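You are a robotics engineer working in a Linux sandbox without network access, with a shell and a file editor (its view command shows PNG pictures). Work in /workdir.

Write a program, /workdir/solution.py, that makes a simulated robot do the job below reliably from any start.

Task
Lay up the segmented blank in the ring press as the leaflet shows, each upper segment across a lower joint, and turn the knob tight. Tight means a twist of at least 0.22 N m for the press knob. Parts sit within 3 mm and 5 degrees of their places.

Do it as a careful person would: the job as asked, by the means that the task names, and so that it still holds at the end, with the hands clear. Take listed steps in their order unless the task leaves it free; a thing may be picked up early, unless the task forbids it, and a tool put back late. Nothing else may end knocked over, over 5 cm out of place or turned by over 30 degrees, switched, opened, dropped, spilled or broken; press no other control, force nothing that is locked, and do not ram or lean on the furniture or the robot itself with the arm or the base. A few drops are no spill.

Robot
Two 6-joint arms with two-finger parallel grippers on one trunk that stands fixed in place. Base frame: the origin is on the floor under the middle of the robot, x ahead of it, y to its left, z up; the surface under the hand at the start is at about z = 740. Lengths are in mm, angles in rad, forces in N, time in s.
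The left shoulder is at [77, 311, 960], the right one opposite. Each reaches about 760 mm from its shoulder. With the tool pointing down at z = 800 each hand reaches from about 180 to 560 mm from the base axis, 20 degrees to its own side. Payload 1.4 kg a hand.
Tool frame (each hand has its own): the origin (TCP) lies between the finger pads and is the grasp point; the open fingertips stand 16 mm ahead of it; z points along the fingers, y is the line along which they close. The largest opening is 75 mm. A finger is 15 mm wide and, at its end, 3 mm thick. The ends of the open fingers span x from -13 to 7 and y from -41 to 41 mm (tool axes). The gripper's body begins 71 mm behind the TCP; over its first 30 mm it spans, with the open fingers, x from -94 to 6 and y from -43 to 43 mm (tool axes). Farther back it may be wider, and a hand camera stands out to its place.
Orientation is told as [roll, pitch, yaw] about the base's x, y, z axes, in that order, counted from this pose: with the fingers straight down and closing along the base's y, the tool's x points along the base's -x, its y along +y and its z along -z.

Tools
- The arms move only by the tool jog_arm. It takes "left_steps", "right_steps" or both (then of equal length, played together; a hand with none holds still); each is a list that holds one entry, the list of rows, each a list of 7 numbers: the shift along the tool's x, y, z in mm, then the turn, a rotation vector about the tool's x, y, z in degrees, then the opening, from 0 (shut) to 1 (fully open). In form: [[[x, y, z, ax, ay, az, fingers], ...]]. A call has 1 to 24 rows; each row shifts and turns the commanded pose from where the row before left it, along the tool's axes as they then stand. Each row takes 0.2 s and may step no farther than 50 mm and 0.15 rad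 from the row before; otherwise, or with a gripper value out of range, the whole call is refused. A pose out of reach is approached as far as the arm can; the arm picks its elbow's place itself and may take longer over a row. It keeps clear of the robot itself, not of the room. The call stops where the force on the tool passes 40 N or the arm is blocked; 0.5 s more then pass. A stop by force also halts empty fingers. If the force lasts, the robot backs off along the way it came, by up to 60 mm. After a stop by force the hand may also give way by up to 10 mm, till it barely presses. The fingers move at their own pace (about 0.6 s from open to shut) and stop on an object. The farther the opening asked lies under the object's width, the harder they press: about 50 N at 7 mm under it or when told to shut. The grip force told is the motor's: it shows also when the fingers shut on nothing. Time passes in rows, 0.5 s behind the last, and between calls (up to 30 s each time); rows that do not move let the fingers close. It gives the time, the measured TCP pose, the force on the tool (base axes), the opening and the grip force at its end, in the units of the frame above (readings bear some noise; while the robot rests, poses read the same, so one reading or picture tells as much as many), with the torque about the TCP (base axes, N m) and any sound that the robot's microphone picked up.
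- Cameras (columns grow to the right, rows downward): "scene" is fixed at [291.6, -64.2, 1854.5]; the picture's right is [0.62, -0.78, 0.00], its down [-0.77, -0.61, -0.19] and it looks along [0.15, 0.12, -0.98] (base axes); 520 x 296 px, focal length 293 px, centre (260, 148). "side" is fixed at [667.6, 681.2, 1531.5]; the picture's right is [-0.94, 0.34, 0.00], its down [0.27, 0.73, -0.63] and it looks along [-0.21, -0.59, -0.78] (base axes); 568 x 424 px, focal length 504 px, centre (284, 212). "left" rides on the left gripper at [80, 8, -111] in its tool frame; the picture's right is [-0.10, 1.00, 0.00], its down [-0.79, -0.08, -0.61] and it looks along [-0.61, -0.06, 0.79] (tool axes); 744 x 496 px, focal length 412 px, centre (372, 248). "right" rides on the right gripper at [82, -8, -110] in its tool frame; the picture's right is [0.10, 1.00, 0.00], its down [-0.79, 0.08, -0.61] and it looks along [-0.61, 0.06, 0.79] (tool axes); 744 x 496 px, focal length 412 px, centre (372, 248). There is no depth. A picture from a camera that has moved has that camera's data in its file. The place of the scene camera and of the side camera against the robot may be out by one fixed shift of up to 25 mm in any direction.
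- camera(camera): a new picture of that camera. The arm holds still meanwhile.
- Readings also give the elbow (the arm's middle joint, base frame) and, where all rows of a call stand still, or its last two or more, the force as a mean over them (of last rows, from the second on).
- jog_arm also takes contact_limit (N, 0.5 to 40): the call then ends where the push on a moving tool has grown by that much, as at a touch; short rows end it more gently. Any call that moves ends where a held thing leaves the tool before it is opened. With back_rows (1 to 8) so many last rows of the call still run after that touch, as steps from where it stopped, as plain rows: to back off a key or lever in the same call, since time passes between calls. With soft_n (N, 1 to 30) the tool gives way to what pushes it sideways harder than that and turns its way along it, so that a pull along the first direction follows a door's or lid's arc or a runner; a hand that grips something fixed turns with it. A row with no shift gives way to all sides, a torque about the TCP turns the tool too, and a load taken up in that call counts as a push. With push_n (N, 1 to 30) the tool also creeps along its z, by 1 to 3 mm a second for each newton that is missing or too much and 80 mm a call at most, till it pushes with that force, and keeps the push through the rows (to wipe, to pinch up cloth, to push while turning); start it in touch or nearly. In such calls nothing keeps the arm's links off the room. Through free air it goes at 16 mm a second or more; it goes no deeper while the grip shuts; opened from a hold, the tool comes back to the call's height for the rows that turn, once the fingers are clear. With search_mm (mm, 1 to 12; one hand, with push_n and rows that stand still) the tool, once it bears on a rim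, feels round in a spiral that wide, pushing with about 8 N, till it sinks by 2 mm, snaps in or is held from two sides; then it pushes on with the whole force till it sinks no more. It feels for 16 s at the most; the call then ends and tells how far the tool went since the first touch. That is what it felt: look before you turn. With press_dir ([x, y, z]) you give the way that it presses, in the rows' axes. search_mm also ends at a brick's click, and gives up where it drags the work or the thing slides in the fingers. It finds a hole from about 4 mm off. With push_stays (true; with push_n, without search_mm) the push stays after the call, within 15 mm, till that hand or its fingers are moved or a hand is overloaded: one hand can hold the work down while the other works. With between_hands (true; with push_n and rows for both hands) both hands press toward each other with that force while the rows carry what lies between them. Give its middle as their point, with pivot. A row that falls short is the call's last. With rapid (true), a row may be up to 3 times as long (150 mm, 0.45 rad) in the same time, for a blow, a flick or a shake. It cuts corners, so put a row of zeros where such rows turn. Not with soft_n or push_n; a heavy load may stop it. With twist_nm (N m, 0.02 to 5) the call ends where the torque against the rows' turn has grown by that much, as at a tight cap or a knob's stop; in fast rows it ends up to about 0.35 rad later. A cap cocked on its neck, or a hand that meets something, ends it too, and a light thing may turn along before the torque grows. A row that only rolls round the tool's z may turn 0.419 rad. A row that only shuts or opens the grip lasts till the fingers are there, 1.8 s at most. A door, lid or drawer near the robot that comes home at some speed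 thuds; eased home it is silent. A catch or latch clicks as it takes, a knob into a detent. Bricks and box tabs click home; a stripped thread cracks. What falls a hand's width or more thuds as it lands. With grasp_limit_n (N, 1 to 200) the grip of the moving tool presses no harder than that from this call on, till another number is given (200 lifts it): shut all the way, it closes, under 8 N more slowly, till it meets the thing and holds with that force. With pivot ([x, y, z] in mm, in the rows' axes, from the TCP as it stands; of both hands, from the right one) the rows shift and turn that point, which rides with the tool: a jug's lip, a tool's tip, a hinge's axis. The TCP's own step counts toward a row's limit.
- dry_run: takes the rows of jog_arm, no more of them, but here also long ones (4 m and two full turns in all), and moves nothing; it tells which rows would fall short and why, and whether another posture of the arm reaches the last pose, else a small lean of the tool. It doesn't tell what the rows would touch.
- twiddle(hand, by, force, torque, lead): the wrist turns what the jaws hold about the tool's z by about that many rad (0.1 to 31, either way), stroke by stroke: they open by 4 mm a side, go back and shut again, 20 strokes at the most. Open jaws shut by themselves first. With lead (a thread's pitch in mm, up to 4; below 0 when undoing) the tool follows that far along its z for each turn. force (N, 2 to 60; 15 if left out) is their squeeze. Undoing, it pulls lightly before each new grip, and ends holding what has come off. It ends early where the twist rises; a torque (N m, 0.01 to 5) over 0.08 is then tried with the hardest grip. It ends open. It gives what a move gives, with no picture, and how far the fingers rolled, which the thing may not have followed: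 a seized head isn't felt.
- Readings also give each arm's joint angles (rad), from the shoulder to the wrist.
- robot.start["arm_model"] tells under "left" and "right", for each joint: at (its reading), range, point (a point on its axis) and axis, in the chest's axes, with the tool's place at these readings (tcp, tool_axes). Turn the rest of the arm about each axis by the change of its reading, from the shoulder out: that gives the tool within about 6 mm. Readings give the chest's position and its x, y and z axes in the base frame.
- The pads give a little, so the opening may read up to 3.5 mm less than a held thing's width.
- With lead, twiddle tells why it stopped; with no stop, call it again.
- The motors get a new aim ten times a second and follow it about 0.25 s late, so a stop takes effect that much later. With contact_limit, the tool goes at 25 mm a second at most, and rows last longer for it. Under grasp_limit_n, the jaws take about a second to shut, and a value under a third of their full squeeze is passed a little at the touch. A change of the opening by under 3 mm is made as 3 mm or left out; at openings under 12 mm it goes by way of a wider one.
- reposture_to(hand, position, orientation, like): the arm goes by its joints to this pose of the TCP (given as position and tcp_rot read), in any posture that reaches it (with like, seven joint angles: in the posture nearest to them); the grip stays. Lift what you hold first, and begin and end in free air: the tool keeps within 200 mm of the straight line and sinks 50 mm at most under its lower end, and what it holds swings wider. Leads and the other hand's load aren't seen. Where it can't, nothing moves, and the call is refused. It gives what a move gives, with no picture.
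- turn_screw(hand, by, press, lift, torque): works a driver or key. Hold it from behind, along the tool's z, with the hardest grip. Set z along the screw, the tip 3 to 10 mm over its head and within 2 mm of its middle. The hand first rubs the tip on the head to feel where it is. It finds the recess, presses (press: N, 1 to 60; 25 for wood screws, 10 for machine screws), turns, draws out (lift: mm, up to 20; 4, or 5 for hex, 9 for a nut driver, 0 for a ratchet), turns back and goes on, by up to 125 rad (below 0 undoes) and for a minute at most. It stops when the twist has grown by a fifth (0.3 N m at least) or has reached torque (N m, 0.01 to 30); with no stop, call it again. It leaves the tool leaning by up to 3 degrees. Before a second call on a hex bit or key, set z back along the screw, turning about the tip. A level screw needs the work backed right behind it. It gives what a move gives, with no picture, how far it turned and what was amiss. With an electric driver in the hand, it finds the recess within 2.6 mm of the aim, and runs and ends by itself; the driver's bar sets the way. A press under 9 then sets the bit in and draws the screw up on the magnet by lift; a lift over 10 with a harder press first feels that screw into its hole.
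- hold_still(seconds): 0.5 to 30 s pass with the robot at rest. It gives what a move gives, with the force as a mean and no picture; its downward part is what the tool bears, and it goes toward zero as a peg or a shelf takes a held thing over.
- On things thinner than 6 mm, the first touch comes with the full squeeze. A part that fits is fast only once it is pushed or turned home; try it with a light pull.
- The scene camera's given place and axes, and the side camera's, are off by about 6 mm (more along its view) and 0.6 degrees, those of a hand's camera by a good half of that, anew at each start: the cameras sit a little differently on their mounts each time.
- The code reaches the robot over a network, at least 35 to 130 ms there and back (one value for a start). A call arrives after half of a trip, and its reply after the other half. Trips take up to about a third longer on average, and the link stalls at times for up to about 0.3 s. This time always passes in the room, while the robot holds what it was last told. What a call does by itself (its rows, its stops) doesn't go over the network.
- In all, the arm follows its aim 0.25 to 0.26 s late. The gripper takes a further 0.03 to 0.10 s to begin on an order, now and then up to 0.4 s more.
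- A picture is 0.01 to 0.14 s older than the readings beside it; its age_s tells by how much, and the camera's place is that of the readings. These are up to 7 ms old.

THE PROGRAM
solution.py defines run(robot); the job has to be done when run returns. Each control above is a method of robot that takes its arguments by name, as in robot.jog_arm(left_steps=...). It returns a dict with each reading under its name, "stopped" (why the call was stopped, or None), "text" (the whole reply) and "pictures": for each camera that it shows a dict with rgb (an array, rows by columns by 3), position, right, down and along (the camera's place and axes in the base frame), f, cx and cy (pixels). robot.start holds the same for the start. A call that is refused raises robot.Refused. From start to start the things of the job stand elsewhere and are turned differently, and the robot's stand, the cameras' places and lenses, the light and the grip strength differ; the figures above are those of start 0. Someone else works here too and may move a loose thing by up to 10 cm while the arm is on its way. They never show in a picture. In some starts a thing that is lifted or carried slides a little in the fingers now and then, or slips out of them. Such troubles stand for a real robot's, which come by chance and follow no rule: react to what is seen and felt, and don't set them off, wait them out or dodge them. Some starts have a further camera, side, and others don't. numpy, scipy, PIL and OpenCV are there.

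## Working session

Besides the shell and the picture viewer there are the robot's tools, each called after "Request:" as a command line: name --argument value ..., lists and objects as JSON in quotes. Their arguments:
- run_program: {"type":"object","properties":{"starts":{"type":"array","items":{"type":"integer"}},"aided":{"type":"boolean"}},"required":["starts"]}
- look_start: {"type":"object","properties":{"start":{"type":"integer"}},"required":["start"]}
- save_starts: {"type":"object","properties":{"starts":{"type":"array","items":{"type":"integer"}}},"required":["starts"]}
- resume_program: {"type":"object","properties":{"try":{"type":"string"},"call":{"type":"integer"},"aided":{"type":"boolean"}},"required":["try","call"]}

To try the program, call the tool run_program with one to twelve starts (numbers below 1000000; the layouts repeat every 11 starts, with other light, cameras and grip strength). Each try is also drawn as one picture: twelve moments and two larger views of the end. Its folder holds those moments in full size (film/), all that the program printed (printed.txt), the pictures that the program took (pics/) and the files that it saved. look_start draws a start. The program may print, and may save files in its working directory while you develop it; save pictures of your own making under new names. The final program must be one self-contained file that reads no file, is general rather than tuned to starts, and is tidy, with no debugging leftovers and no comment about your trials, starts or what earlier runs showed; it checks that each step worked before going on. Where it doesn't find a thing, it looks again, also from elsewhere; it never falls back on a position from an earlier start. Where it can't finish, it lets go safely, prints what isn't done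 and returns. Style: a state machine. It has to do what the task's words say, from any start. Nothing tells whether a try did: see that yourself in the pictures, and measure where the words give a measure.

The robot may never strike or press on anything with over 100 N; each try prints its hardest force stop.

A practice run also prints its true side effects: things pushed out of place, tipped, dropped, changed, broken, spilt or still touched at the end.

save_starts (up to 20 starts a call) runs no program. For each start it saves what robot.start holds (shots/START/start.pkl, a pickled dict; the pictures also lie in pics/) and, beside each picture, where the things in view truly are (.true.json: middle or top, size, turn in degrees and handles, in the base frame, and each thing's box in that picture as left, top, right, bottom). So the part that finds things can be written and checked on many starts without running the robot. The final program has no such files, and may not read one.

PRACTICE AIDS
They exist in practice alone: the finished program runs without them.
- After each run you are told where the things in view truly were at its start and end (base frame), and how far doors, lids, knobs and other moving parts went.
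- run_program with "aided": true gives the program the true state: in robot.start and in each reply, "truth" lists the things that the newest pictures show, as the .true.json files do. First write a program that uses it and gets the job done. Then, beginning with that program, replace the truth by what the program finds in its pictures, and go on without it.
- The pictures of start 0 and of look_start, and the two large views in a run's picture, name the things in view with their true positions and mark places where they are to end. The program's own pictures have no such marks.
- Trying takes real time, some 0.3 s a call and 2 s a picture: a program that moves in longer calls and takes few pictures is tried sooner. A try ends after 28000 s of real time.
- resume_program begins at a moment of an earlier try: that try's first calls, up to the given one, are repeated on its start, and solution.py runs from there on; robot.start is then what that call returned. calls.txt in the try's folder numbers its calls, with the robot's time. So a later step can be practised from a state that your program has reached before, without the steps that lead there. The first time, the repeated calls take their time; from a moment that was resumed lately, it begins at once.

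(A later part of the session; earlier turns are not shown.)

```bash
cd /workdir && for n in 025 026 027 028 029 030; do echo "== $n"; grep -E "SNAP|PROBE|RING|creep" runs/${n}_start28/log.txt | cut -c1-190 | head -22; done; sed -n '/^RESUME *= *./,$p' runs/028_start28/solution.py | tail -32 | cut -c1-220
```

```text
== 025
[708 1133s] SNAP begin 0.85 [505.6  60.7] -2.92 11:-0.0,1.9 12:-0.6,0.0 14:0.1,0.9 15:0.2,1.1
[771 1270s] SNAP high light 0.89 [502.6  61.6] -4.85 11:-0.0,1.8 12:-0.1,0.1 14:-0.1,0.9 15:0.4,0.9
[779 1290s] SNAP high light 0.88 [502.5  61.5] -4.90 11:0.0,1.8 12:0.1,0.0 14:-0.2,0.9 15:0.2,1.0
[787 1305s] SNAP high light 0.89 [501.1  62.9] -6.01 11:-0.5,1.8 12:0.2,0.0 14:-0.2,0.2 15:0.1,1.0
[796 1322s] SNAP high light 0.87 [499.9  63.9] -6.95 11:-0.9,2.3 12:0.2,0.0 14:-0.6,0.4 15:0.0,1.0
[805 1340s] SNAP high light 0.84 [497.7  67.2] -9.71 11:-1.7,2.7 12:-0.1,0.1 14:-0.6,-1.0 15:-0.0,1.3
[811 1348s] SNAP gripped 0.87 [497.8  67.1] -9.71 11:-1.8,2.8 12:-0.2,-0.1 14:-0.7,-0.5 15:0.1,1.2
[813 1359s] SNAP held 10 s 0.86 [497.8  67.2] -9.71 11:-3.1,3.6 12:-0.2,-0.0 14:-0.6,2.2 15:-0.6,1.9
[816 1365s] SNAP plain cw 0.85 [497.7  67.2] -9.66 11:-3.9,4.4 12:-0.1,-0.0 14:-0.5,2.2 15:-0.7,2.5
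[818 1370s] SNAP plain ccw 0.85 [497.8  67.3] -9.70 11:-4.5,4.9 12:-0.1,0.0 14:-0.4,1.9 15:-0.9,2.9
[826 1383s] SNAP pull cw 0.87 [500.4  75. ] -15.26 11:-5.3,5.8 12:0.1,0.2 14:-0.7,2.0 15:-1.1,3.7
[828 1388s] SNAP pull ccw 0.32 [489.  71.] -15.76
[837 1407s] SNAP push cw 0.51 [488.7  66.8] -10.38 11:-5.9,7.0 12:-0.2,-0.2 14:-0.6,3.6 15:-3.5,5.6
[839 1412s] SNAP push ccw 0.84 [492.7  72.3] -5.20 11:-6.6,8.1 12:0.1,0.1 14:-0.9,6.1 15:-3.3,4.7
[847 1429s] SNAP fast cw 0.84 [492.7  72.4] -5.22 11:-7.3,8.7 12:0.2,0.2 14:-1.4,6.5 15:-1.7,5.1
[849 1434s] SNAP fast ccw 0.84 [492.7  72.4] -5.15 11:-7.8,9.1 12:0.3,0.1 14:-1.8,7.0 15:-1.2,5.3
[859 1457s] SNAP slow cw 0.85 [492.8  72.3] -5.22 11:-8.6,10.2 12:0.4,0.1 14:-2.7,7.7 15:-1.2,5.8
[862 1468s] SNAP slow ccw 0.84 [493.   72.4] -5.21 11:-9.0,10.9 12:0.5,0.1 14:-3.3,9.4 15:-1.2,6.0
== 026
[685 1096s] SNAP begin 0.90 [506.3  55.4] 0.15 11:-0.1,1.6 12:-0.5,0.4 14:0.2,0.7 15:0.5,0.9
[689 1102s] SNAP touch [-2.1 -2.7  1.4]
[690 1102s] SNAP touched 0.90 [506.4  55.5] 0.20 11:-0.0,1.4 12:-0.4,0.5 14:-0.1,0.6 15:0.3,0.7
[692 1104s] SNAP pressed 4 0.91 [506.4  55.5] 0.20 11:0.0,1.4 12:-0.3,0.5 14:-0.1,0.6 15:0.3,0.7
[693 1117s] SNAP force [1.2, -0.7, 3.9] [-2.3 -2.4  1.1]
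[694 1117s] SNAP held 4 0.90 [506.4  55.5] 0.19 11:0.0,1.5 12:-0.4,0.4 14:-0.1,0.7 15:0.4,0.7
[696 1118s] SNAP pressed 12 0.91 [506.4  55.5] 0.17 11:0.1,1.5 12:-0.5,0.4 14:0.0,0.8 15:0.3,0.7
[697 1131s] SNAP force [1.4, -0.6, 10.7] [-4.  -2.7 -0.6]
[698 1131s] SNAP held 12 0.90 [506.4  55.5] 0.18 11:0.1,1.7 12:-0.5,0.4 14:0.0,0.9 15:0.5,0.7
[700 1133s] SNAP pressed 24 0.90 [506.5  55.5] 0.20 11:0.2,1.7 12:-0.5,0.4 14:-0.1,1.0 15:0.5,0.7
[701 1146s] SNAP force [-2.4, 0.9, 20.9] [-7.5 -1.8 -4.3]
[702 1146s] SNAP held 24 0.91 [506.5  55.5] 0.20 11:0.2,1.7 12:-0.6,0.4 14:-0.1,1.0 15:0.3,0.7
[705 1150s] SNAP off 0.92 [506.3  55.5] 0.20 11:0.0,1.8 12:-0.5,0.5 14:-0.1,0.9 15:0.6,0.9
[734 1200s] SNAP knob on 0.85 [506.4  57.8] -2.55 11:-0.6,2.6 12:-0.1,0.2 14:-0.4,1.1 15:0.3,1.6
[751 1243s] SNAP whirl 0.86 [508.8  62.2] -5.03 11:-0.7,2.4 12:0.3,0.3 14:-0.6,0.8 15:-0.1,1.5
[768 1285s] SNAP whirl 0.88 [512.   66.8] -9.09 11:-1.2,2.2 12:0.5,0.6 14:-0.7,-0.2 15:0.6,1.8
[784 1321s] SNAP whirl 0.90 [520.2  78.8] -18.85 11:-1.2,2.2 12:0.8,0.4 15:-0.0,1.8
[790 1332s] SNAP whirl 0.90 [520.9  79. ] -19.09 11:-1.1,1.8 12:0.7,0.5 15:-0.1,1.5
[798 1350s] SNAP whirl 0.90 [521.   79.1] -19.10 11:-1.1,1.8 12:0.6,0.5 15:-0.2,1.5
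[806 1366s] SNAP whirl 0.91 [521.   79.1] -19.10 11:-1.1,1.8 12:0.6,0.5 15:-0.2,1.5
[813 1382s] SNAP whirl 0.90 [521.1  79.1] -19.10 11:-1.2,1.8 12:0.5,0.5 15:-0.2,1.5
[820 1398s] SNAP whirl 0.90 [521.2  79.1] -19.13 11:-1.0,1.8 12:0.5,0.5 15:-0.1,1.5
== 027
[759 1272s] SNAP base 0.87 [495.9  56.2] -8.01 11:-0.8,1.1 12:-0.4,0.8 14:0.3,-0.7 15:-0.5,1.3
[762 1280s] SNAP whirl 0.86 [489.5  58.3] -12.74 11:-1.5,1.1 12:-0.5,0.8 15:-1.0,1.3
[768 1293s] SNAP whirl 0.87 [490.6  59.5] -13.00 11:-1.7,1.1 12:-0.5,0.9 15:-1.3,1.2
[773 1306s] SNAP whirl 0.86 [491.   59.4] -13.12 11:-2.1,1.0 12:-0.4,0.9 15:-1.3,1.1
[778 1313s] SNAP rest 5 s 0.88 [490.8  59.6] -13.12 11:-2.9,1.3 12:-0.4,1.0 15:-1.5,1.5
[778 1313s] SNAP press pose (np.float64(-1.850935947996395), 280, 40, 55)
== 028
[760 1277s] SNAP base 0.86 [499.1  59.2] -8.35 11:-0.7,0.5 12:-0.6,0.2 15:-0.4,0.5
[774 1309s] SNAP whirled 0.87 [487.   64.8] -16.41 11:-1.6,0.4 12:-0.8,0.4 15:-1.0,0.6
[778 1319s] SNAP rest 8 s 0.87 [486.9  64.8] -16.41 11:-2.8,1.0 12:-0.7,0.3 15:-1.7,1.4
[778 1319s] SNAP press pose (np.float64(25.66182586895092), 280, 40, (45, 90))
[785 1335s] SNAP touch [-1.  -2.7 -3.5]
[786 1336s] SNAP force [3.0, 0.9, 7.3]
== 029
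[754 1252s] SNAP base 0.87 [487.1  55.3] -12.73 11:-1.0,1.5 12:-0.1,0.3 15:0.2,1.9
[767 1279s] SNAP whirled 0.86 [493.5  49.6] -9.21 11:-1.1,1.5 12:0.3,0.4 14:0.2,1.6 15:0.2,1.7
[767 1279s] SNAP press pose (np.float64(24.185047002383058), 300, 40, (45, 90))
[775 1296s] SNAP touch [ 0.3 -2.2 -3.4]
[776 1298s] SNAP force [-0.9, 0.9, 9.2]
[778 1315s] SNAP width 39.10
[786 1330s] SNAP pressed, grip 16 s 0.87 [493.3  50.2] -9.28 11:-1.0,1.6 12:0.5,0.2 15:0.5,1.8
[788 1339s] SNAP width 38.40
[790 1340s] SNAP grip 7 s 0.88 [493.5  50.2] -9.40 11:-1.2,1.8 12:0.3,0.1 15:0.4,1.8
[798 1357s] SNAP touch [-1.4 -2.7 -3.3]
[799 1358s] SNAP force [-1.4, -1.0, 9.2]
[807 1388s] SNAP pressed alone 16 s 0.86 [493.9  50.2] -9.40 11:-1.1,1.8 12:0.5,0.1 15:0.5,1.7
== 030
[705 1126s] SNAP before 0.78 [506.4  58.5] -1.68 10:0.2,0.9 11:0.4,1.0 13:-2.1,0.9 14:0.1,0.5
[710 1136s] SNAP before 0.87 [506.6  59.3] -1.78 11:-0.3,1.1 12:-0.4,0.0 14:0.1,-0.2 15:0.1,0.8
[827 1430s] SNAP after 0.81 [505.8  58. ] -2.19 10:0.7,0.4 11:-0.6,1.6 13:-2.2,2.3 14:-0.0,-0.8
[832 1439s] SNAP after 0.88 [506.3  60. ] -2.22 11:-1.8,1.8 12:-0.2,1.4 14:-0.0,-1.4 15:-0.2,2.3
        a.settle(B.tool(B.turn, 2), a.weights(WORLD, (2.5, 2.5, 2.5, 5, 5, 8)), 1)
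        return offset[2]
    a.grip(52)
    for n in range(16):
        if aim() < 1.3: break
        whirl(128, 22)
    W.watch(a); B.snap('base')
    for n in range(3):
        whirl(128, 22); h = aim()
    B.snap('whirled')
    # a loose grip at rest
    a.grip(37.0); REC.hold_still(seconds=7); a.grip(52); B.snap('rest 8 s')
    # the same with the other hand on the plate
    hands = [b for t in range(0, B.length + 1, 30) for b in whole_hand(a.side, B.tool(B.start - t, 2), 52)]
    room = Room(S, o, [B.plate], hands); best = (-1e9,)
    for ang, turn, tilt, spin in itertools.product(range(220, 380, 20), (-20, 0, 20, 40), (35, 45, 55), (0, -45, 45, -90, 90)):
        spot = S.press.p + (57 * math.cos(ang * DEG), 57 * math.sin(ang * DEG), 64.5)
        T = tool_pose((0, 0, 0), math.degrees(math.atan2(*(spot - o.kin.base)[1::-1])) + turn, tilt, spin)
        low = apply(T, [(x, y, 16.5) for x in (-6.5, 6.5) for y in (-3, 3)]); T = shift(spot - low[low[:, 2].argmin()]) @ T
        r = room.reach(T[None])[0]
        if r > .3: best = max(best, (room.clearance(lifted(T, 20)[None], 0.0)[0] + 5 * r, ang, turn, (tilt, spin), T), key=lambda b: b[0])
    LOG('SNAP press pose', best[:4]); T = best[4]
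    W.park(o); back = shift(-70 * unit(T[:3, 2] * (1, 1, 0))) @ lifted(T, 20); W.move(o, o.kin.inverse(back), 0.0); o.regain(); o.line(lifted(T, 14), 14); o.line(lifted(T, 4), 8); o.land(T[2, 3] - 4, 3); LOG('SNAP touch'
    q = o.q; lead = (o.kin.jacobian(q)[:3] / 1000).T @ (-8 * UP) / np.array([80, 80, 80, 10, 10, 10.])
    o.play([q + 0.5 * lead, q + lead, q + lead]); LOG('SNAP force', REC.reply[o.name + '_wrist_force'])
    a.grip(37.0); REC.hold_still(seconds=15); a.grip(52)
    o.play([q + 0.5 * lead, q, q]); o.trace([lifted(T, 14), back]); o.regain(); W.park(o); W.watch(a); B.snap('pressed, rest 16 s')
    a.grip(37.0); REC.hold_still(seconds=7); a.grip(52); B.snap('rest 8 s')
    for n in range(4):
        if aim() < -0.85: break
        whirl(128, 22); B.snap('whirl')
    a.grip(KNOB_OPENING); B.J.finish()
```

```bash
cd /workdir && ls src tmp | head -150 && wc -l src/*.py && cat build.sh
```

```text
src:
arm.py
choose.py
colour.py
devarm.py
grasp.py
job.py
kin.py
plan.py
scene.py
shapes.py
skills.py
vis.py

tmp:
D.pkl
a3.py
b1.py
b10.py
b11.py
b12.py
b13.py
b2.py
b3.py
b4.py
b5.py
b6.py
b7.py
b8.py
b9.py
bed.py
c1.py
c2.py
cal.pkl
dev.py
e1.py
e10.py
e11.py
e12.py
e13.py
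e14.py
e15.py
e16.py
e17.py
e18.py
e19.py
e2.py
e3.py
e4.py
e44.py
e45.py
e46.py
e47.py
e5.py
e6.py
e7.py
e8.py
e9.py
ed.py
ed1.py
end033.txt
end044.txt
f1.py
f2.py
g1.py
h1.py
h2.py
h3.py
harness.py
holds.py
k0.py
k1.pkl
k1.py
k10.py
k11.py
k12.py
k2.py
k3.py
k4.py
k5.py
k6.py
k7.py
k8.py
k9.py
kin_old.py
lg.sh
lm.py
lm1.txt
lm15.py
lm2.txt
m.png
m0.png
m1.png
m2.png
m8.png
mock.py
mont.py
o1.txt
o2.txt
off.py
off0.pkl
off1.pkl
off10.pkl
off2.pkl
off3.pkl
off4.pkl
off5.pkl
off6.pkl
off7.pkl
off8.pkl
off9.pkl
oldscenes
p1.py
p2.py
p21.py
p22.py
p23.py
p3.py
p40.py
p41.py
p42.py
p43.py
p44.py
p45.py
p46.py
p47.py
p48.py
p49.py
p50.py
plot.py
q1.py
q2.py
q3.py
q4.py
q5.py
q6.py
q7.py
q8.py
r1.py
r18.py
r2.py
res.py
rp.py
s1.py
s2.py
scene0.pkl
scene1.pkl
scene10.pkl
scene2.pkl
scene3.pkl
   242 src/arm.py
   298 src/choose.py
    69 src/colour.py
    63 src/devarm.py
    34 src/grasp.py
   279 src/job.py
   160 src/kin.py
   123 src/plan.py
   418 src/scene.py
    99 src/shapes.py
   748 src/skills.py
   294 src/vis.py
  2827 total
#!/bin/sh
cd /workdir; cat src/kin.py src/vis.py src/shapes.py src/arm.py src/colour.py src/grasp.py src/scene.py src/plan.py src/choose.py src/skills.py src/job.py "$@" > solution.py
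```

```bash
cd /workdir && cat src/skills.py
```

```text
# --------------------------------------------------------------------------- moving and looking

class Mover:
    """Takes the arms around the scene and finds things with their cameras."""
    PRESS_VIEWS = ((330, 0, 15, 0), (300, 35, 35, 20), (240, 0, 60, -30), (300, -35, 35, 30), (360, -15, 45, -35), (250, 15, 45, 0))

    def __init__(self, robot):
        self.scene = Scene(robot)
        self.arms = self.scene.arms
        self.busy = list(self.arms)
        self.random = np.random.default_rng(0)

    def room(self, arm):
        other = self.scene.other(arm)
        return Room(self.scene, arm, [other.held], whole_hand(other.side, other.T, other.width))

    def move(self, arm, q, opening=None):
        """Takes the arm to the joints by a free way."""
        if arm.ease(q) < 0.5:
            raise Trouble(f"the {arm.name} arm does not reach that far")
        if arm not in self.busy:
            self.busy.append(arm)
        load = None if arm.held is None else apply(arm.in_hand, arm.held.shape.dots)
        arm.follow(self.room(arm).way(q, max(arm.width, opening or 0.0), load), opening=opening, corners=True)

    def travel(self, arm, T, opening=None):
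        """Takes the tool to the pose, the other arm having made room."""
        self.park(self.scene.other(arm))
        self.move(arm, arm.kin.inverse(T), opening)
        arm.regain()

    def withdraw(self, arm):
        arm.follow(Room(self.scene, arm).way_out(arm.width), 14)

    def clear(self, arm):
        """Lets go of anything that the hand does not carry, and takes it up out of the work."""
        if arm.held is None and arm.opening == 0 and arm.width > 3:
            arm.grip(arm.width + SPARE)
        if arm in self.busy and arm.T[2, 3] < MAT_Z + ROD_TOP + 30:
            self.withdraw(arm)

    def park(self, arm):
        if arm in self.busy:
            self.move(arm, arm.kin.inverse(tool_pose((290, 470 * arm.side, 950), 35 * arm.side, 10)))
            self.busy.remove(arm)

    def nearest_arm(self, spot):
        free = [arm for arm in self.arms if arm.held is None]
        return min(free, key=lambda arm: norm(spot - arm.kin.base))

    def look_at(self, arm, spot, distance, turn=0.0, steepest=15, spin=0.0, opening=0.0, alone=True):
        """A view of the spot, or None if the arm cannot get one."""
        if alone:
            self.park(self.scene.other(arm))
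        q = self.room(arm).viewpoint(spot, distance, turn, steepest, spin, opening)
        if q is None:
            return None
        self.move(arm, q)
        if arm.opening != opening:
            arm.grip(opening)
        return self.scene.look(arm)

    def calibrate(self):
        """Finds the press, and the errors of both arms from how they see it; tells whether all views agree."""
        scene, sightings = self.scene, []

        def sight(arm, view):
            fit = scene.sight_press(view) if view is not None else Fit(None)
            if fit.quality > 0.7:
                sightings.append((arm, arm.joints, inv(view.T) @ squared_up(fit.T)))
                scene.press = Thing(RING_PRESS, calibrate(self.arms, sightings)[0])
                if scene.first_sighting is None:
                    scene.first_sighting, scene.home = sightings[0], scene.press.T

        first_y = 60 if scene.press is None else scene.press.p[1]
        for distance, y in itertools.product((380, 320), (first_y, 220, -120, -260, 340)):
            spot = np.array([570, y, MAT_Z])
            if not sightings:
                sight(self.nearest_arm(spot), self.look_at(self.nearest_arm(spot), spot, distance))
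        if not sightings:
            return False
        first = sightings[0][0]
        for arm, views in ((first, self.PRESS_VIEWS[:-1]), (scene.other(first), self.PRESS_VIEWS), (first, self.PRESS_VIEWS[-1:])):
            for view in views:
                sight(arm, self.look_at(arm, scene.press.p + 20 * UP, *view))
        misses = calibrate(self.arms, sightings)[1]
        arm, joints, seen = scene.first_sighting
        home = arm.kin.forward(joints + arm.bend(joints)) @ arm.mount @ seen
        scene.given = scene.press.T
        scene.home = scene.given if norm((home - scene.given)[:2, 3]) < 10 else shift((*home[:2, 3], MAT_Z))
        LOG("CAL", len(sightings), misses.max(), scene.press.p, (scene.home - scene.given)[:2, 3])
        return misses.max() < 6 and all(sum(s[0] is arm for s in sightings) >= 3 for arm in self.arms)

    def survey(self):
        scene = self.scene
        for arm in sorted(self.arms, key=lambda arm: arm not in self.busy):
            ys = [y for y in scene.home[1, 3] + np.array([-360, -130, 130, 360]) if self.nearest_arm(np.array([500, y, MAT_Z])) is arm]
            for x, y in [(x, y) for x, way in ((660, 1), (510, -1), (360, 1)) for y in ys[::way]]:
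                view = self.look_at(arm, np.array([x, y, MAT_Z]), 340)
                if view is not None:
                    scene.take_stock(view)

    def take_stock(self, arm, view):
        """Takes stock from the view; a segment that has gone missing may lie askew, which a second view has to bear out."""
        scene = self.scene
        scene.take_stock(view)
        for kind in scene.missing():
            thing = scene.detect_askew(scene.colours(view), kind) if kind.shape is SEGMENT and kind in scene.maybe_askew else None
            if thing is not None:
                ray = thing.p - view.eye
                turn = -math.copysign(35, np.cross(thing.p - arm.kin.base, ray)[2])
                second = self.look_at(arm, thing.p, 265, turn, 25) or self.look_at(arm, thing.p, 300, -turn, 35)
                LOG("ASKEW", kind.name[:3], thing.p.round(), round(tilt_of(thing.T) / DEG), second and scene.bears_out(second, thing))
                if second is None or scene.bears_out(second, thing):
                    scene.things.append(thing)

    def look_over(self, spot, forget=0.0, vary=0.0):
        """Takes stock of the things around the spot, afresh of those within forget (mm); vary picks another view."""
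        scene, arm = self.scene, self.nearest_arm(spot)
        turn, steepest, spin = vary * self.random.uniform((-30, -10, -20), (30, 20, 20))
        view = (self.look_at(arm, spot, 265, turn, 25 + int(steepest), spin) or self.look_at(arm, spot, 320)
                or self.look_at(arm, spot, 400))
        if view is not None:
            stale = [t for t in scene.loose if norm((t.p - spot)[:2]) < forget]
            scene.forget(stale)
            known = scene.loose
            self.take_stock(arm, view)
            for old, new in itertools.product(stale, scene.loose):
                if new not in known and old.kind is new.kind and norm(old.p - new.p) < 100:
                    new.failures = max(new.failures, old.failures)

    def look_over_press(self, arm):
        """Finds the press from afar, and takes stock of what lies on it and around it."""
        scene, other = self.scene, self.scene.other(arm)
        turn, steepest = self.random.uniform((-25, 20), (25, 45))
        for eye, view in itertools.product((arm, other), ((290, turn, int(steepest)), (330, 0, 25), (400, 25, 35))):
            view = self.look_at(eye, scene.press.p + 25 * UP, *view, opening=Arm.OPEN)
            if view is not None and self.sees_press(view, 12):
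                return self.take_stock(eye, view)
        raise Trouble("the press is not to be seen")

    def sees_press(self, view, reach=6):
        """Corrects the pose of the press, which is sought farther off if it is not within reach (mm)."""
        scene, press = self.scene, self.scene.press
        fit = search(view, PRESS, [press.T], int(reach * view.scale_at(press.p)), (reach, reach, 3, 1.5, 1.5, 4),
                     scene.bodies(press))
        if fit.quality < 0.6:
            LOG("press?", fit.quality)
            afar = scene.sight_press(view)
            afar.quality -= 0.05
            fit = max(fit, afar, key=lambda fit: fit.quality * (tilt_of(fit.T) < 5 * DEG))
        LOG("press", view, press, fit)
        if fit.quality < 0.5 or tilt_of(fit.T) > 5 * DEG:
            return False
        scene.move_press(squared_up(fit.T, yaw_of(press.T)))
        return True

    def refit(self, view, thing, reach):
        """Corrects the pose of a thing that lies within reach (mm) of where it was."""
        scene = self.scene
        if thing is scene.press:
            if not self.sees_press(view, reach):
                raise Trouble("the press is not where it was")
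            return
        ray, others = unit(thing.p - view.eye), scene.bodies(thing)
        guesses = [shift(ray * depth) @ turned(thing.T, turn) for turn in (0, -6, 6) for depth in (0, -5, 5)]

        def sought(shape, doubt=0.0):
            found = search(view, shape, guesses, int(reach * view.scale_at(thing.p)), (reach, reach, 4, 6, 6, 10),
                           others + [scene.mat], keep=5)
            found.quality = found.quality * scene.grounding(shape, found.T, others) - doubt
            return found

        fit = sought(thing.shape)
        if fit.quality < 0.7 and norm((thing.p - scene.press.p)[:2]) > 92:
            afresh = scene.find_afresh(view, thing)
            LOG("afresh", fit.quality, afresh.quality)
            fit = afresh if afresh.quality > fit.quality + 0.05 else fit
        if fit.quality < 0.5 and thing.shape is PLATE:
            fit = sought(RIMLESS_PLATE, 0.07)
        LOG("refit", view, thing, fit)
        if fit.quality < 0.5:
            raise Trouble(f"the {thing.kind.name} is not where it was")
        thing.T = fit.T

    def sight_held(self, arm, view, first=False):
        """Finds the held thing in the hand, where it may have slid and turned since it was last seen."""
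        thing = arm.held
        thing.T = arm.T @ arm.in_hand
        fit = self.fit_sunk(view, thing) if thing.shape is KNOB else self.fit_held(arm, view, first)
        LOG("held", view, thing, fit)
        if fit.quality < 0.4:
            raise Trouble(f"the {thing.kind.name} is not in the hand as it should be")
        thing.T, arm.in_hand = fit.T, inv(arm.T) @ fit.T

    def fit_sunk(self, view, thing):
        """The best fit of a held thing whose distance the picture does not show: it is taken to slide only downwards."""
        fits = [refine(view, thing.shape, lifted(thing.T, -sunk), (0.1, 0.1, 4, 0.3, 0.3, 0.5), self.scene.bodies(thing),
                       reaches=(3, 2.2, 1.6, 1.6)) for sunk in (0, -2, 2, 4, 6, 8)]
        return max(fits, key=lambda fit: fit.quality - 0.008 * abs(fit.T[2, 3] - thing.p[2]))

    def fit_held(self, arm, view, first):
        thing = arm.held
        shape, others, axes = HELD_SEGMENT if thing.shape is SEGMENT else thing.shape, self.scene.bodies(thing), arm.T[:3, :3]

        def sought(swings, depths, reach):
            ray, pixels = unit(thing.p - view.eye), int(reach * view.scale_at(thing.p))
            guesses = [arm.T @ pose(about(1, swing * DEG)) @ arm.in_hand for swing in swings]
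            guesses += [shift(ray * depth) @ thing.T for depth in depths]
            fits = [search(view, shape, [guess], pixels, (reach, 1.0, reach, 2, 8, 2), others, axes) for guess in guesses]
            return max(fits, key=lambda fit: fit.quality - 0.02 * ((fit.T - thing.T)[:3, 3] @ axes[:, 1]) ** 2)

        fit = refine(view, shape, thing.T, (1.5, 0.5, 1.5, 1, 2, 1), others, axes, reaches=(2.2, 1.6, 1.6, 1.6))
        afresh = sought((0, -3, 3), (-2.5, 2.5), 6)
        if afresh.quality > fit.quality + (0.0 if first else 0.1):
            fit = afresh
        if fit.quality < 0.55:
            wider = sought((0, -8, 8, -16, 16, -25, 25), (-6, 6), 12)
            fit = wider if wider.quality > fit.quality + 0.05 else fit
        return fit


# --------------------------------------------------------------------------- handling loose things

class Handler(Mover):
    """Picks things up, puts them down and slides them over the table."""

    def reach_down(self, arm, thing, G, opening):
        """Brings the open fingers around the thing, to the pose G in the frame of its stance."""
        grasps, stance = thing.grasps, thing.stance
        self.travel(arm, lifted(stance @ G, LIFT), opening)
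        for _ in range(3):
            self.refit(self.scene.look(arm), thing, 16)
            if thing.grasps is not grasps or norm(difference(stance, thing.stance)[3:]) > 20 * DEG:
                raise Misjudged(f"the {thing.kind.name} does not lie as it seemed to")
            if norm((thing.stance @ G - arm.T)[:2, 3]) < 7:
                break
            arm.line(lifted(thing.stance @ G, LIFT - 4))
        goal = thing.stance @ G
        arm.settle(lifted(goal, (arm.T - goal)[2, 3]), arm.weights(goal[:3, :3], (6, 2, 8, 4, 8, 4)), 2)
        arm.line(lifted(goal, 2.5))
        arm.settle(goal, arm.weights(WORLD, (2.5, 2.5, 1.5, 3, 3, 3)))
        LOG("at grasp", difference(goal, arm.T))

    def pick(self, arm, thing, g):
        """Takes the thing with its grasp number g and lifts it."""
        G, width = thing.grasps.T[g], thing.grasps.width[g]
        self.reach_down(arm, thing, G, width + SPARE)
        arm.grip(0.0)
        LOG("width", arm.width)
        if abs(arm.width + 1.0 - width) > 3.5:
            raise Trouble(f"the fingers missed the {thing.kind.name}")
        arm.held, thing.seat = thing, None
        arm.in_hand = inv(nudged(G, difference(thing.stance @ G, arm.T) * [1, 0, 1, 0, 1, 0])) @ thing.in_stance
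        arm.line(lifted(arm.T, LIFT - 2), 14)
        self.sight_held(arm, self.scene.look(arm), first=True)

    def let_go(self, arm, spare=SPARE):
        thing, arm.held = arm.held, None
        thing.T = arm.T @ arm.in_hand
        arm.grip(arm.width + spare)

    def put_down(self, arm, goal, T):
        """Sets the held thing down on the table, with the tool at the goal and the thing near the pose T."""
        scene, thing = self.scene, arm.held
        self.travel(arm, lifted(goal, LIFT))
        self.sight_held(arm, scene.look(arm))
        arm.line(lifted(goal, -1.0 - min(scene.hover(thing.shape, goal @ arm.in_hand), 2.0)))
        self.let_go(arm)
        thing.T = pose(T[:3, :3], (*thing.p[:2], T[2, 3]))
        self.withdraw(arm)
        self.refit(scene.look(arm), thing, 8)

    def tip_over(self, arm, goal, way):
        """Stands the held segment on an edge, leaning to its flat side, and draws the fingers the given way from under it."""
        scene, thing = self.scene, arm.held
        self.travel(arm, lifted(goal, LIFT))
        self.sight_held(arm, scene.look(arm))
        goal = lifted(goal, -min(scene.hover(thing.shape, goal @ arm.in_hand), 3.0))
        arm.line(lifted(goal, 2), 8)
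        arm.land(goal[2, 3] - 0.5, 3)
        LOG("tipping", scene.hover(thing.shape, arm.T @ arm.in_hand), tilt_of(arm.T @ arm.in_hand) / DEG)
        self.let_go(arm, TIPPING_SPARE)
        arm.line(shift(30 * way) @ arm.T, 6)
        self.withdraw(arm)

    def set_aside(self, arm):
        """Sets the held thing down as it is turned, on the freest spot of the table within reach."""
< truncated lines 291-467 >
...eave(self, arm, thing, offset, flat):
        """Takes the hand away from a laid segment, which keeps its seat only if it sits there."""
        LOG("LAID", thing.kind.name[:3], SEATS.index(thing.seat), offset, flat)
        if not flat or norm(offset[:2]) > 3.0:
            thing.seat, thing.failures = None, thing.failures + 1
        self.withdraw(arm)

    def nudge(self, arm, thing, g, seat):
        """Puts right an upper segment that lies flat on its seat, without lifting it."""
        self.reach_down(arm, thing, thing.grasps.T[g], WIDE + SPARE)
        arm.in_hand, thing.seat = inv(thing.grasps.T[g]), seat
        self.sight_laid(arm, thing)
        along = difference(self.scene.press.T @ seat.T, thing.T)[0]
        self.leave(arm, thing, *self.centre(arm, thing, seat.near(along, self.between_neighbours(seat)[1])))

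    def lay_segment(self, arm, seat):
        """Lays the held segment in its seat; it comes down outside its neighbours and goes in from there."""
        scene, thing = self.scene, arm.held
        up = 5.5 if seat.layer else 9.0
        aside = (10.0 if seat.layer else 6.5) * any(seat.adjoins(t.seat) for t in scene.laid)
        self.travel(arm, self.tool_for(arm, seat.near(out=aside, up=LIFT + 3)))
        self.sight_over_press(arm, 12)
        if not Room(scene, arm).space(self.tool_for(arm, seat.near(up=up)), arm.width + SPARE - 4):
            raise Trouble(f"the {thing.kind.name} is held in a way that leaves the hand no room")
        for attempt in range(2):
            above = self.tool_for(arm, seat.near(out=aside, up=LIFT))
            if attempt or norm((above - arm.T)[:3, 3]) > 12:
                arm.line(above)
            if aside:
                arm.settle(above, arm.weights((scene.press.T @ seat.T)[:3, :3], (1.5, 3, 6, 3, 3, 2)))
            goal = self.tool_for(arm, seat.near(out=aside, up=up + 2))
            arm.line(goal, 8)
            if (arm.T - goal)[2, 3] < 7.5:
                break
        else:
            raise Trouble(f"something is in the way of the {thing.kind.name}")
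        if seat.layer:
            along, out = self.between_neighbours(seat)
            self.touch_down(arm, seat.near(along, 8.5 if aside else out))
            self.let_go(arm)
            thing.seat = seat
            self.leave(arm, thing, *self.centre(arm, thing, seat.near(along, out)))
        else:
            self.hold_at(arm, seat.near(up=up), (0.8, 0.65, 2.0, 2.5, 1.5, 1.3), self.sight_over_press)
            LOG("rel", difference(scene.press.T @ seat.T, thing.T))
            self.let_go(arm)
            thing.seat, thing.T = seat, scene.press.T @ seat.T
            self.leave(arm, thing, *self.sight_laid(arm, thing))

    def inspect(self, layer):
        """Looks at a layer with both cameras and frees the seat of the segment that sits worst; tells whether all sit."""
        scene, views = self.scene, []
        for arm in sorted(self.arms, key=lambda arm: arm not in self.busy):
            view, before = self.look_at(arm, scene.press.p + 30 * UP, 245, steepest=20, opening=Arm.OPEN), scene.press.T
            if view is not None and self.sees_press(view, 12):
                for earlier in views:
                    earlier.move(scene.press.T @ inv(before))
                views.append(view)
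        if not views:
            raise Trouble("the press is not to be seen")
        views[-1].companions = views[:-1]
        things = [t for t in scene.laid if t.seat.layer == layer]

        def fault(thing):
            offset, flat = self.fit_laid(views[-1], thing)
            LOG("insp", SEATS.index(thing.seat), offset, flat)
            limits = np.array([2.5, 2.5, 3.5 * DEG])
            if layer:
                limits = np.array([2.6 if len(things) == 8 else 2.0, 1.2, 3 * DEG]) + min(thing.failures, 2) * np.array([0.1, 0.4, 0.5 * DEG])
            return (np.abs(offset[[0, 1, 5]] - (self.ALONG * layer, self.OUT * layer, 0)) / limits).max() + 2 * (not flat)

        faults = [fault(thing) for thing in things]
        worst = things[np.argmax(faults)]
        if max(faults) > 1:
            LOG("UNSEATED", SEATS.index(worst.seat), max(faults))
            worst.seat, worst.failures = None, worst.failures + 1
        return max(faults) <= 1

    def sight_from_aside(self, arm, view=None):
        """Places the press against the held thing as the other arm's camera sees the two."""
        scene, thing = self.scene, arm.held
        view = view or scene.look(scene.other(arm))
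        thing.T = expected = arm.T @ arm.in_hand
        guesses = [shift(unit(thing.p - view.eye) * depth) @ expected for depth in (0, -6, 6, -12, 12)]
        fit = search(view, thing.shape, guesses, int(16 * view.scale_at(thing.p)), (12, 12, 8, 4, 4, 0.1), keep=5)
        LOG("held", view, thing, fit)
        if fit.quality < 0.5:
            raise Trouble(f"the {thing.kind.name} is not to be seen over the rod")
        thing.T = fit.T
        scene.move_press(fit.T @ inv(expected) @ scene.press.T)
        self.refit(view, scene.press, 16)
        scene.move_press(expected @ inv(fit.T) @ scene.press.T)
        thing.T = expected

    def watch(self, arm):
        """Takes the other arm to where its camera sees both the held thing and the press."""
        scene, watcher, press = self.scene, self.scene.other(arm), self.scene.press.T
        for view in ((290, 0, 45), (320, 0, 40), (290, 20 * watcher.side, 45), (290, -25 * watcher.side, 45), (370, 0, 45)):
            view = self.look_at(watcher, scene.press.p + 60 * UP, *view, alone=False)
            if view is not None and scene.in_sight(view, arm.held) > 0.25:
                with contextlib.suppress(Trouble):
                    return self.sight_from_aside(arm, view)
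                scene.move_press(press)
        raise Trouble(f"the {watcher.name} camera gets no view of the rod")

    def lay_plate(self, arm, seat, turn):
        """Threads the held plate on the rod and lowers it on the ring."""
        scene, thing = self.scene, arm.held

        def at(up):
            return turned(seat.near(up=up), turn)

        def height():
            return difference(scene.press.T @ seat.T, thing.T)[2]

        self.travel(arm, self.tool_for(arm, at(seat.travel + 22)))
        self.sight_held(arm, scene.look(arm))
        self.watch(arm)
        for _ in range(7):
            arm.line(self.tool_for(arm, at(seat.travel + 5)), 6)
            self.hold_at(arm, at(seat.travel + 3), (0.6, 0.6, 1.6, 1.2, 1.2, 20), self.sight_from_aside)
            arm.line(self.tool_for(arm, at(seat.travel - 12)), 4)
            self.sight_from_aside(arm)
            LOG("PLATE", difference(scene.press.T @ at(seat.travel), thing.T))
            if height() < seat.travel - 3.5:
                break
        else:
            raise Trouble("the plate does not go on the rod")
        for over in (0, 3, 7, 12):
            before = height()
            arm.line(self.tool_for(arm, at(-over)), 5)
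            self.sight_from_aside(arm)
            LOG("PLATE", difference(scene.press.T @ at(0), thing.T))
            if height() < 1.5 or before - 1.0 < height() < 4.0:
                break
        self.let_go(arm)
        thing.seat, thing.T = seat, scene.press.T @ at(0)
        self.withdraw(arm)
        view = scene.look(scene.other(arm))
        self.refit(view, scene.press, 16)
        self.refit(view, thing, 6)
        LOG("LAID plate", difference(scene.press.T @ at(0), thing.T))
        if height() > 3.5 or tilt_of(thing.T) > 4 * DEG:
            thing.seat = None
            raise Trouble("the plate does not lie flat on the ring")
        thing.T = pose(about(2, yaw_of(thing.T)), thing.p)

    def sight_over_plate(self, arm, reach=6):
        """Finds the plate's hub, and with it the rod, and the knob if it is held, with the hand's own camera."""
        scene = self.scene
        view, plate = scene.look(arm), scene.the(TOP_PLATE)
        if arm.held is not None:
            self.sight_held(arm, view)
        guesses = [shift(unit(plate.p - view.eye) * depth) @ plate.T for depth in reach * np.array([0, -0.5, 0.5, -1, 1])]
        others = scene.bodies(plate, *(t for t in scene.laid if t.shape is SEGMENT))
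        fit = search(view, PLATE, guesses, int(reach * view.scale_at(plate.p)), (reach, reach, 4, 1, 1, 0.1), others, keep=5)
        LOG("plate", view, plate, fit)
        if fit.quality < 0.45:
            raise Trouble("the plate is not where it was")
        scene.move_press(shift(apply(fit.T, PLATE_TOP * UP) - apply(plate.T, PLATE_TOP * UP)) @ scene.press.T)
        return view

    def turn_knob(self, arm, degrees, sink, **options):
        """Turns the gripped knob clockwise about the rod, aiming to sink meanwhile (mm); tells whether the twist rose."""
        knob, before = self.scene.the(STAR_KNOB), arm.T
        shares = np.linspace(0, 1, int(degrees / 8) + 2)[1:]
        shifts = np.outer(shares, -(sink + degrees * PITCH / 360) * UP)
        poses = pose(about(2, -shares * degrees * DEG), knob.p + shifts) @ shift(-knob.p) @ before
        try:
            arm.trace(poses, **options)
        except Stopped as stop:
            LOG("TWIST", stop, arm.moment * 100)
            if "torque" not in str(stop):
                raise
            return True
        finally:
            motion = arm.T @ inv(before)
            knob.T, self.turned = rigid(motion @ knob.T), self.turned - yaw_of(motion) / DEG
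        return False

    def start_knob(self, arm, seat, start, length):
        """Sets the held knob on the rod's end and gives it a first turn, which a light pull has to prove."""
        scene, knob = self.scene, arm.held
        on_end = turned(seat.near(up=seat.travel), start)
        self.travel(arm, self.tool_for(arm, lifted(on_end, 22)))
        self.sight_over_plate(arm, 12)
        ahead = unit((inv(scene.press.T) @ arm.T @ arm.mount)[:3, 2] * (1, 1, 0))
        for aside in (0, 2.2, -2.2, 0, 4, -4):
            T = shift(aside * ahead) @ on_end
            arm.line(self.tool_for(arm, lifted(T, 8)), 8)
            self.hold_at(arm, T, (0.8, 0.8, 1.8, 1.5, 1.5, 8), self.sight_over_plate, 4.5)
            arm.land(self.tool_for(arm, T)[2, 3] - 1.5, 3)
            LOG("KNOB", difference(scene.press.T @ on_end, arm.T @ arm.in_hand))
            self.turned = 0.0
            self.turn_knob(arm, min(length, 60), 4.0, step=25)
            low = arm.T
            LOG("KNOB", difference(scene.press.T @ on_end, arm.T @ arm.in_hand))
            arm.line(lifted(low, 8), 3)  # dev
            LOG("KNOB rise", (arm.T - low)[:3, 3])
            arm.line(lifted(low, 18), 4)
            LOG("KNOB rise", (arm.T - low)[:3, 3])
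            if (arm.T - low)[2, 3] < 5.5:
                self.let_go(arm)
                knob.seat = seat
                return self.withdraw(arm)
            arm.line(lifted(arm.T, 5))
        raise Trouble("the knob does not take the thread")

    def sight_knob(self, arm):
        """Finds the knob on the rod; returns its offset from its seat on the hub."""
        scene, knob = self.scene, self.scene.the(STAR_KNOB)
        view = self.sight_over_plate(arm, 10)
        place = scene.press.T @ knob.seat.T
        level = pose(about(2, yaw_of(knob.T)), (*place[:2, 3], knob.p[2]))
        fit = search(view, KNOB, list(turned(level, (0, -15, 15, 30))), 8, (1.5, 1.5, 3, 1, 1, 15), scene.bodies(knob), keep=4)
        LOG("knob", view, knob, fit)
        if fit.quality < 0.4:
            raise Trouble("the knob is not on the rod")
        knob.T = pose(about(2, yaw_of(fit.T)), fit.T[:3, 3])
        return difference(place, knob.T)

    def steady(self, arm, T):
        """Sets the shut fingers on the plate, at the pose T, and leaves them pressing on it."""
        self.travel(arm, lifted(T, LIFT), 0.0)
        arm.line(lifted(T, 4), 8)
        arm.land(T[2, 3] - 4, 3)
        arm.bear_down(self.STEADYING_FORCE)
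        LOG("STEADY", (arm.T - T)[:3, 3], REC.reply[arm.name + "_wrist_force"])
        if (T - arm.T)[2, 3] > 12:
            raise Trouble("the fingers missed the plate")

    def stroke(self, arm, degrees):
        """One stroke at the knob with a light grip; tells whether the twist has stopped it, and a slow second try too.

        The strokes are quick while the knob runs freely, since the upper ring creeps as long as the fingers hold it.
        """
        knob, helper = self.scene.the(STAR_KNOB), self.scene.other(arm)
        pace = dict(step=90, rapid=True) if self.turned + degrees < self.FREE_TURN else dict(step=36, twist_nm=self.TWIST)
        room_to = self.turned + max(degrees - 15, 16)
        try:
            arm.grip(0.0, grasp_limit_n=self.KNOB_GRIP)
            if not self.turn_knob(arm, degrees, 0.0, release=KNOB_OPENING, **pace):
                return False
            helper.command, before = helper.reading, self.turned
            tight = (before < room_to and self.turn_knob(arm, 20, 0.0, step=9, opening=0.0, twist_nm=self.TWIST)
                     and self.turned < before + 16)
            LOG("again", self.turned - before, arm.width)
            if not tight:
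                helper.bear_down(self.STEADYING_FORCE)
            return tight
        finally:
            arm.grip(KNOB_OPENING, grasp_limit_n=200)

    def tighten(self, arm, G, start, length, prop):
        """Turns the knob down till it is tight, while the other hand, at the pose prop, steadies the plate."""
        scene, knob, helper = self.scene, self.scene.the(STAR_KNOB), self.scene.other(arm)
        LOG("STROKES", arm.name, round(tilt_of(G) / DEG), start, length)

        def tool(turn, up=1.5):
            return pose(about(2, yaw_of(scene.press.T) + turn * DEG), knob.p + up * UP) @ G

        self.steady(helper, prop)
        self.move(arm, arm.kin.inverse(tool(start, 25)), KNOB_OPENING)
        arm.regain()
        self.sight_knob(arm)
        arm.line(tool(start))
        heights = []
        while len(heights) < 8 or heights[-1] < heights[-8] - 0.5:
            offset = self.sight_knob(arm)
            heights.append(offset[2])
            turn, place, before = start - (start + 12 - offset[5] / DEG) % 60 + 12, knob.p, self.turned
            if abs(turn - start) > 14:
                arm.line(tool(turn))
            arm.settle(tool(turn), arm.weights(WORLD, (2, 2, 2, 4, 4, 5)), 2)
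            tight = self.stroke(arm, max(turn - start + length, 20.0))
            LOG("STROKE", offset, round(turn - start), round(self.turned), knob.p - place, scene.press.p[:2], REC.reply[helper.name + "_wrist_force"][2])
            knob.T = pose(about(2, yaw_of(knob.T)), place - (self.turned - before) * PITCH / 360 * UP)
            if tight and offset[2] < 3.0:
                self.withdraw(arm)
                return self.park(arm)
            arm.trace([tool(t) for t in np.linspace(turn - self.turned + before, start, 12)[1:]], 48)
        raise Trouble("the knob neither goes down nor gets tight")
```

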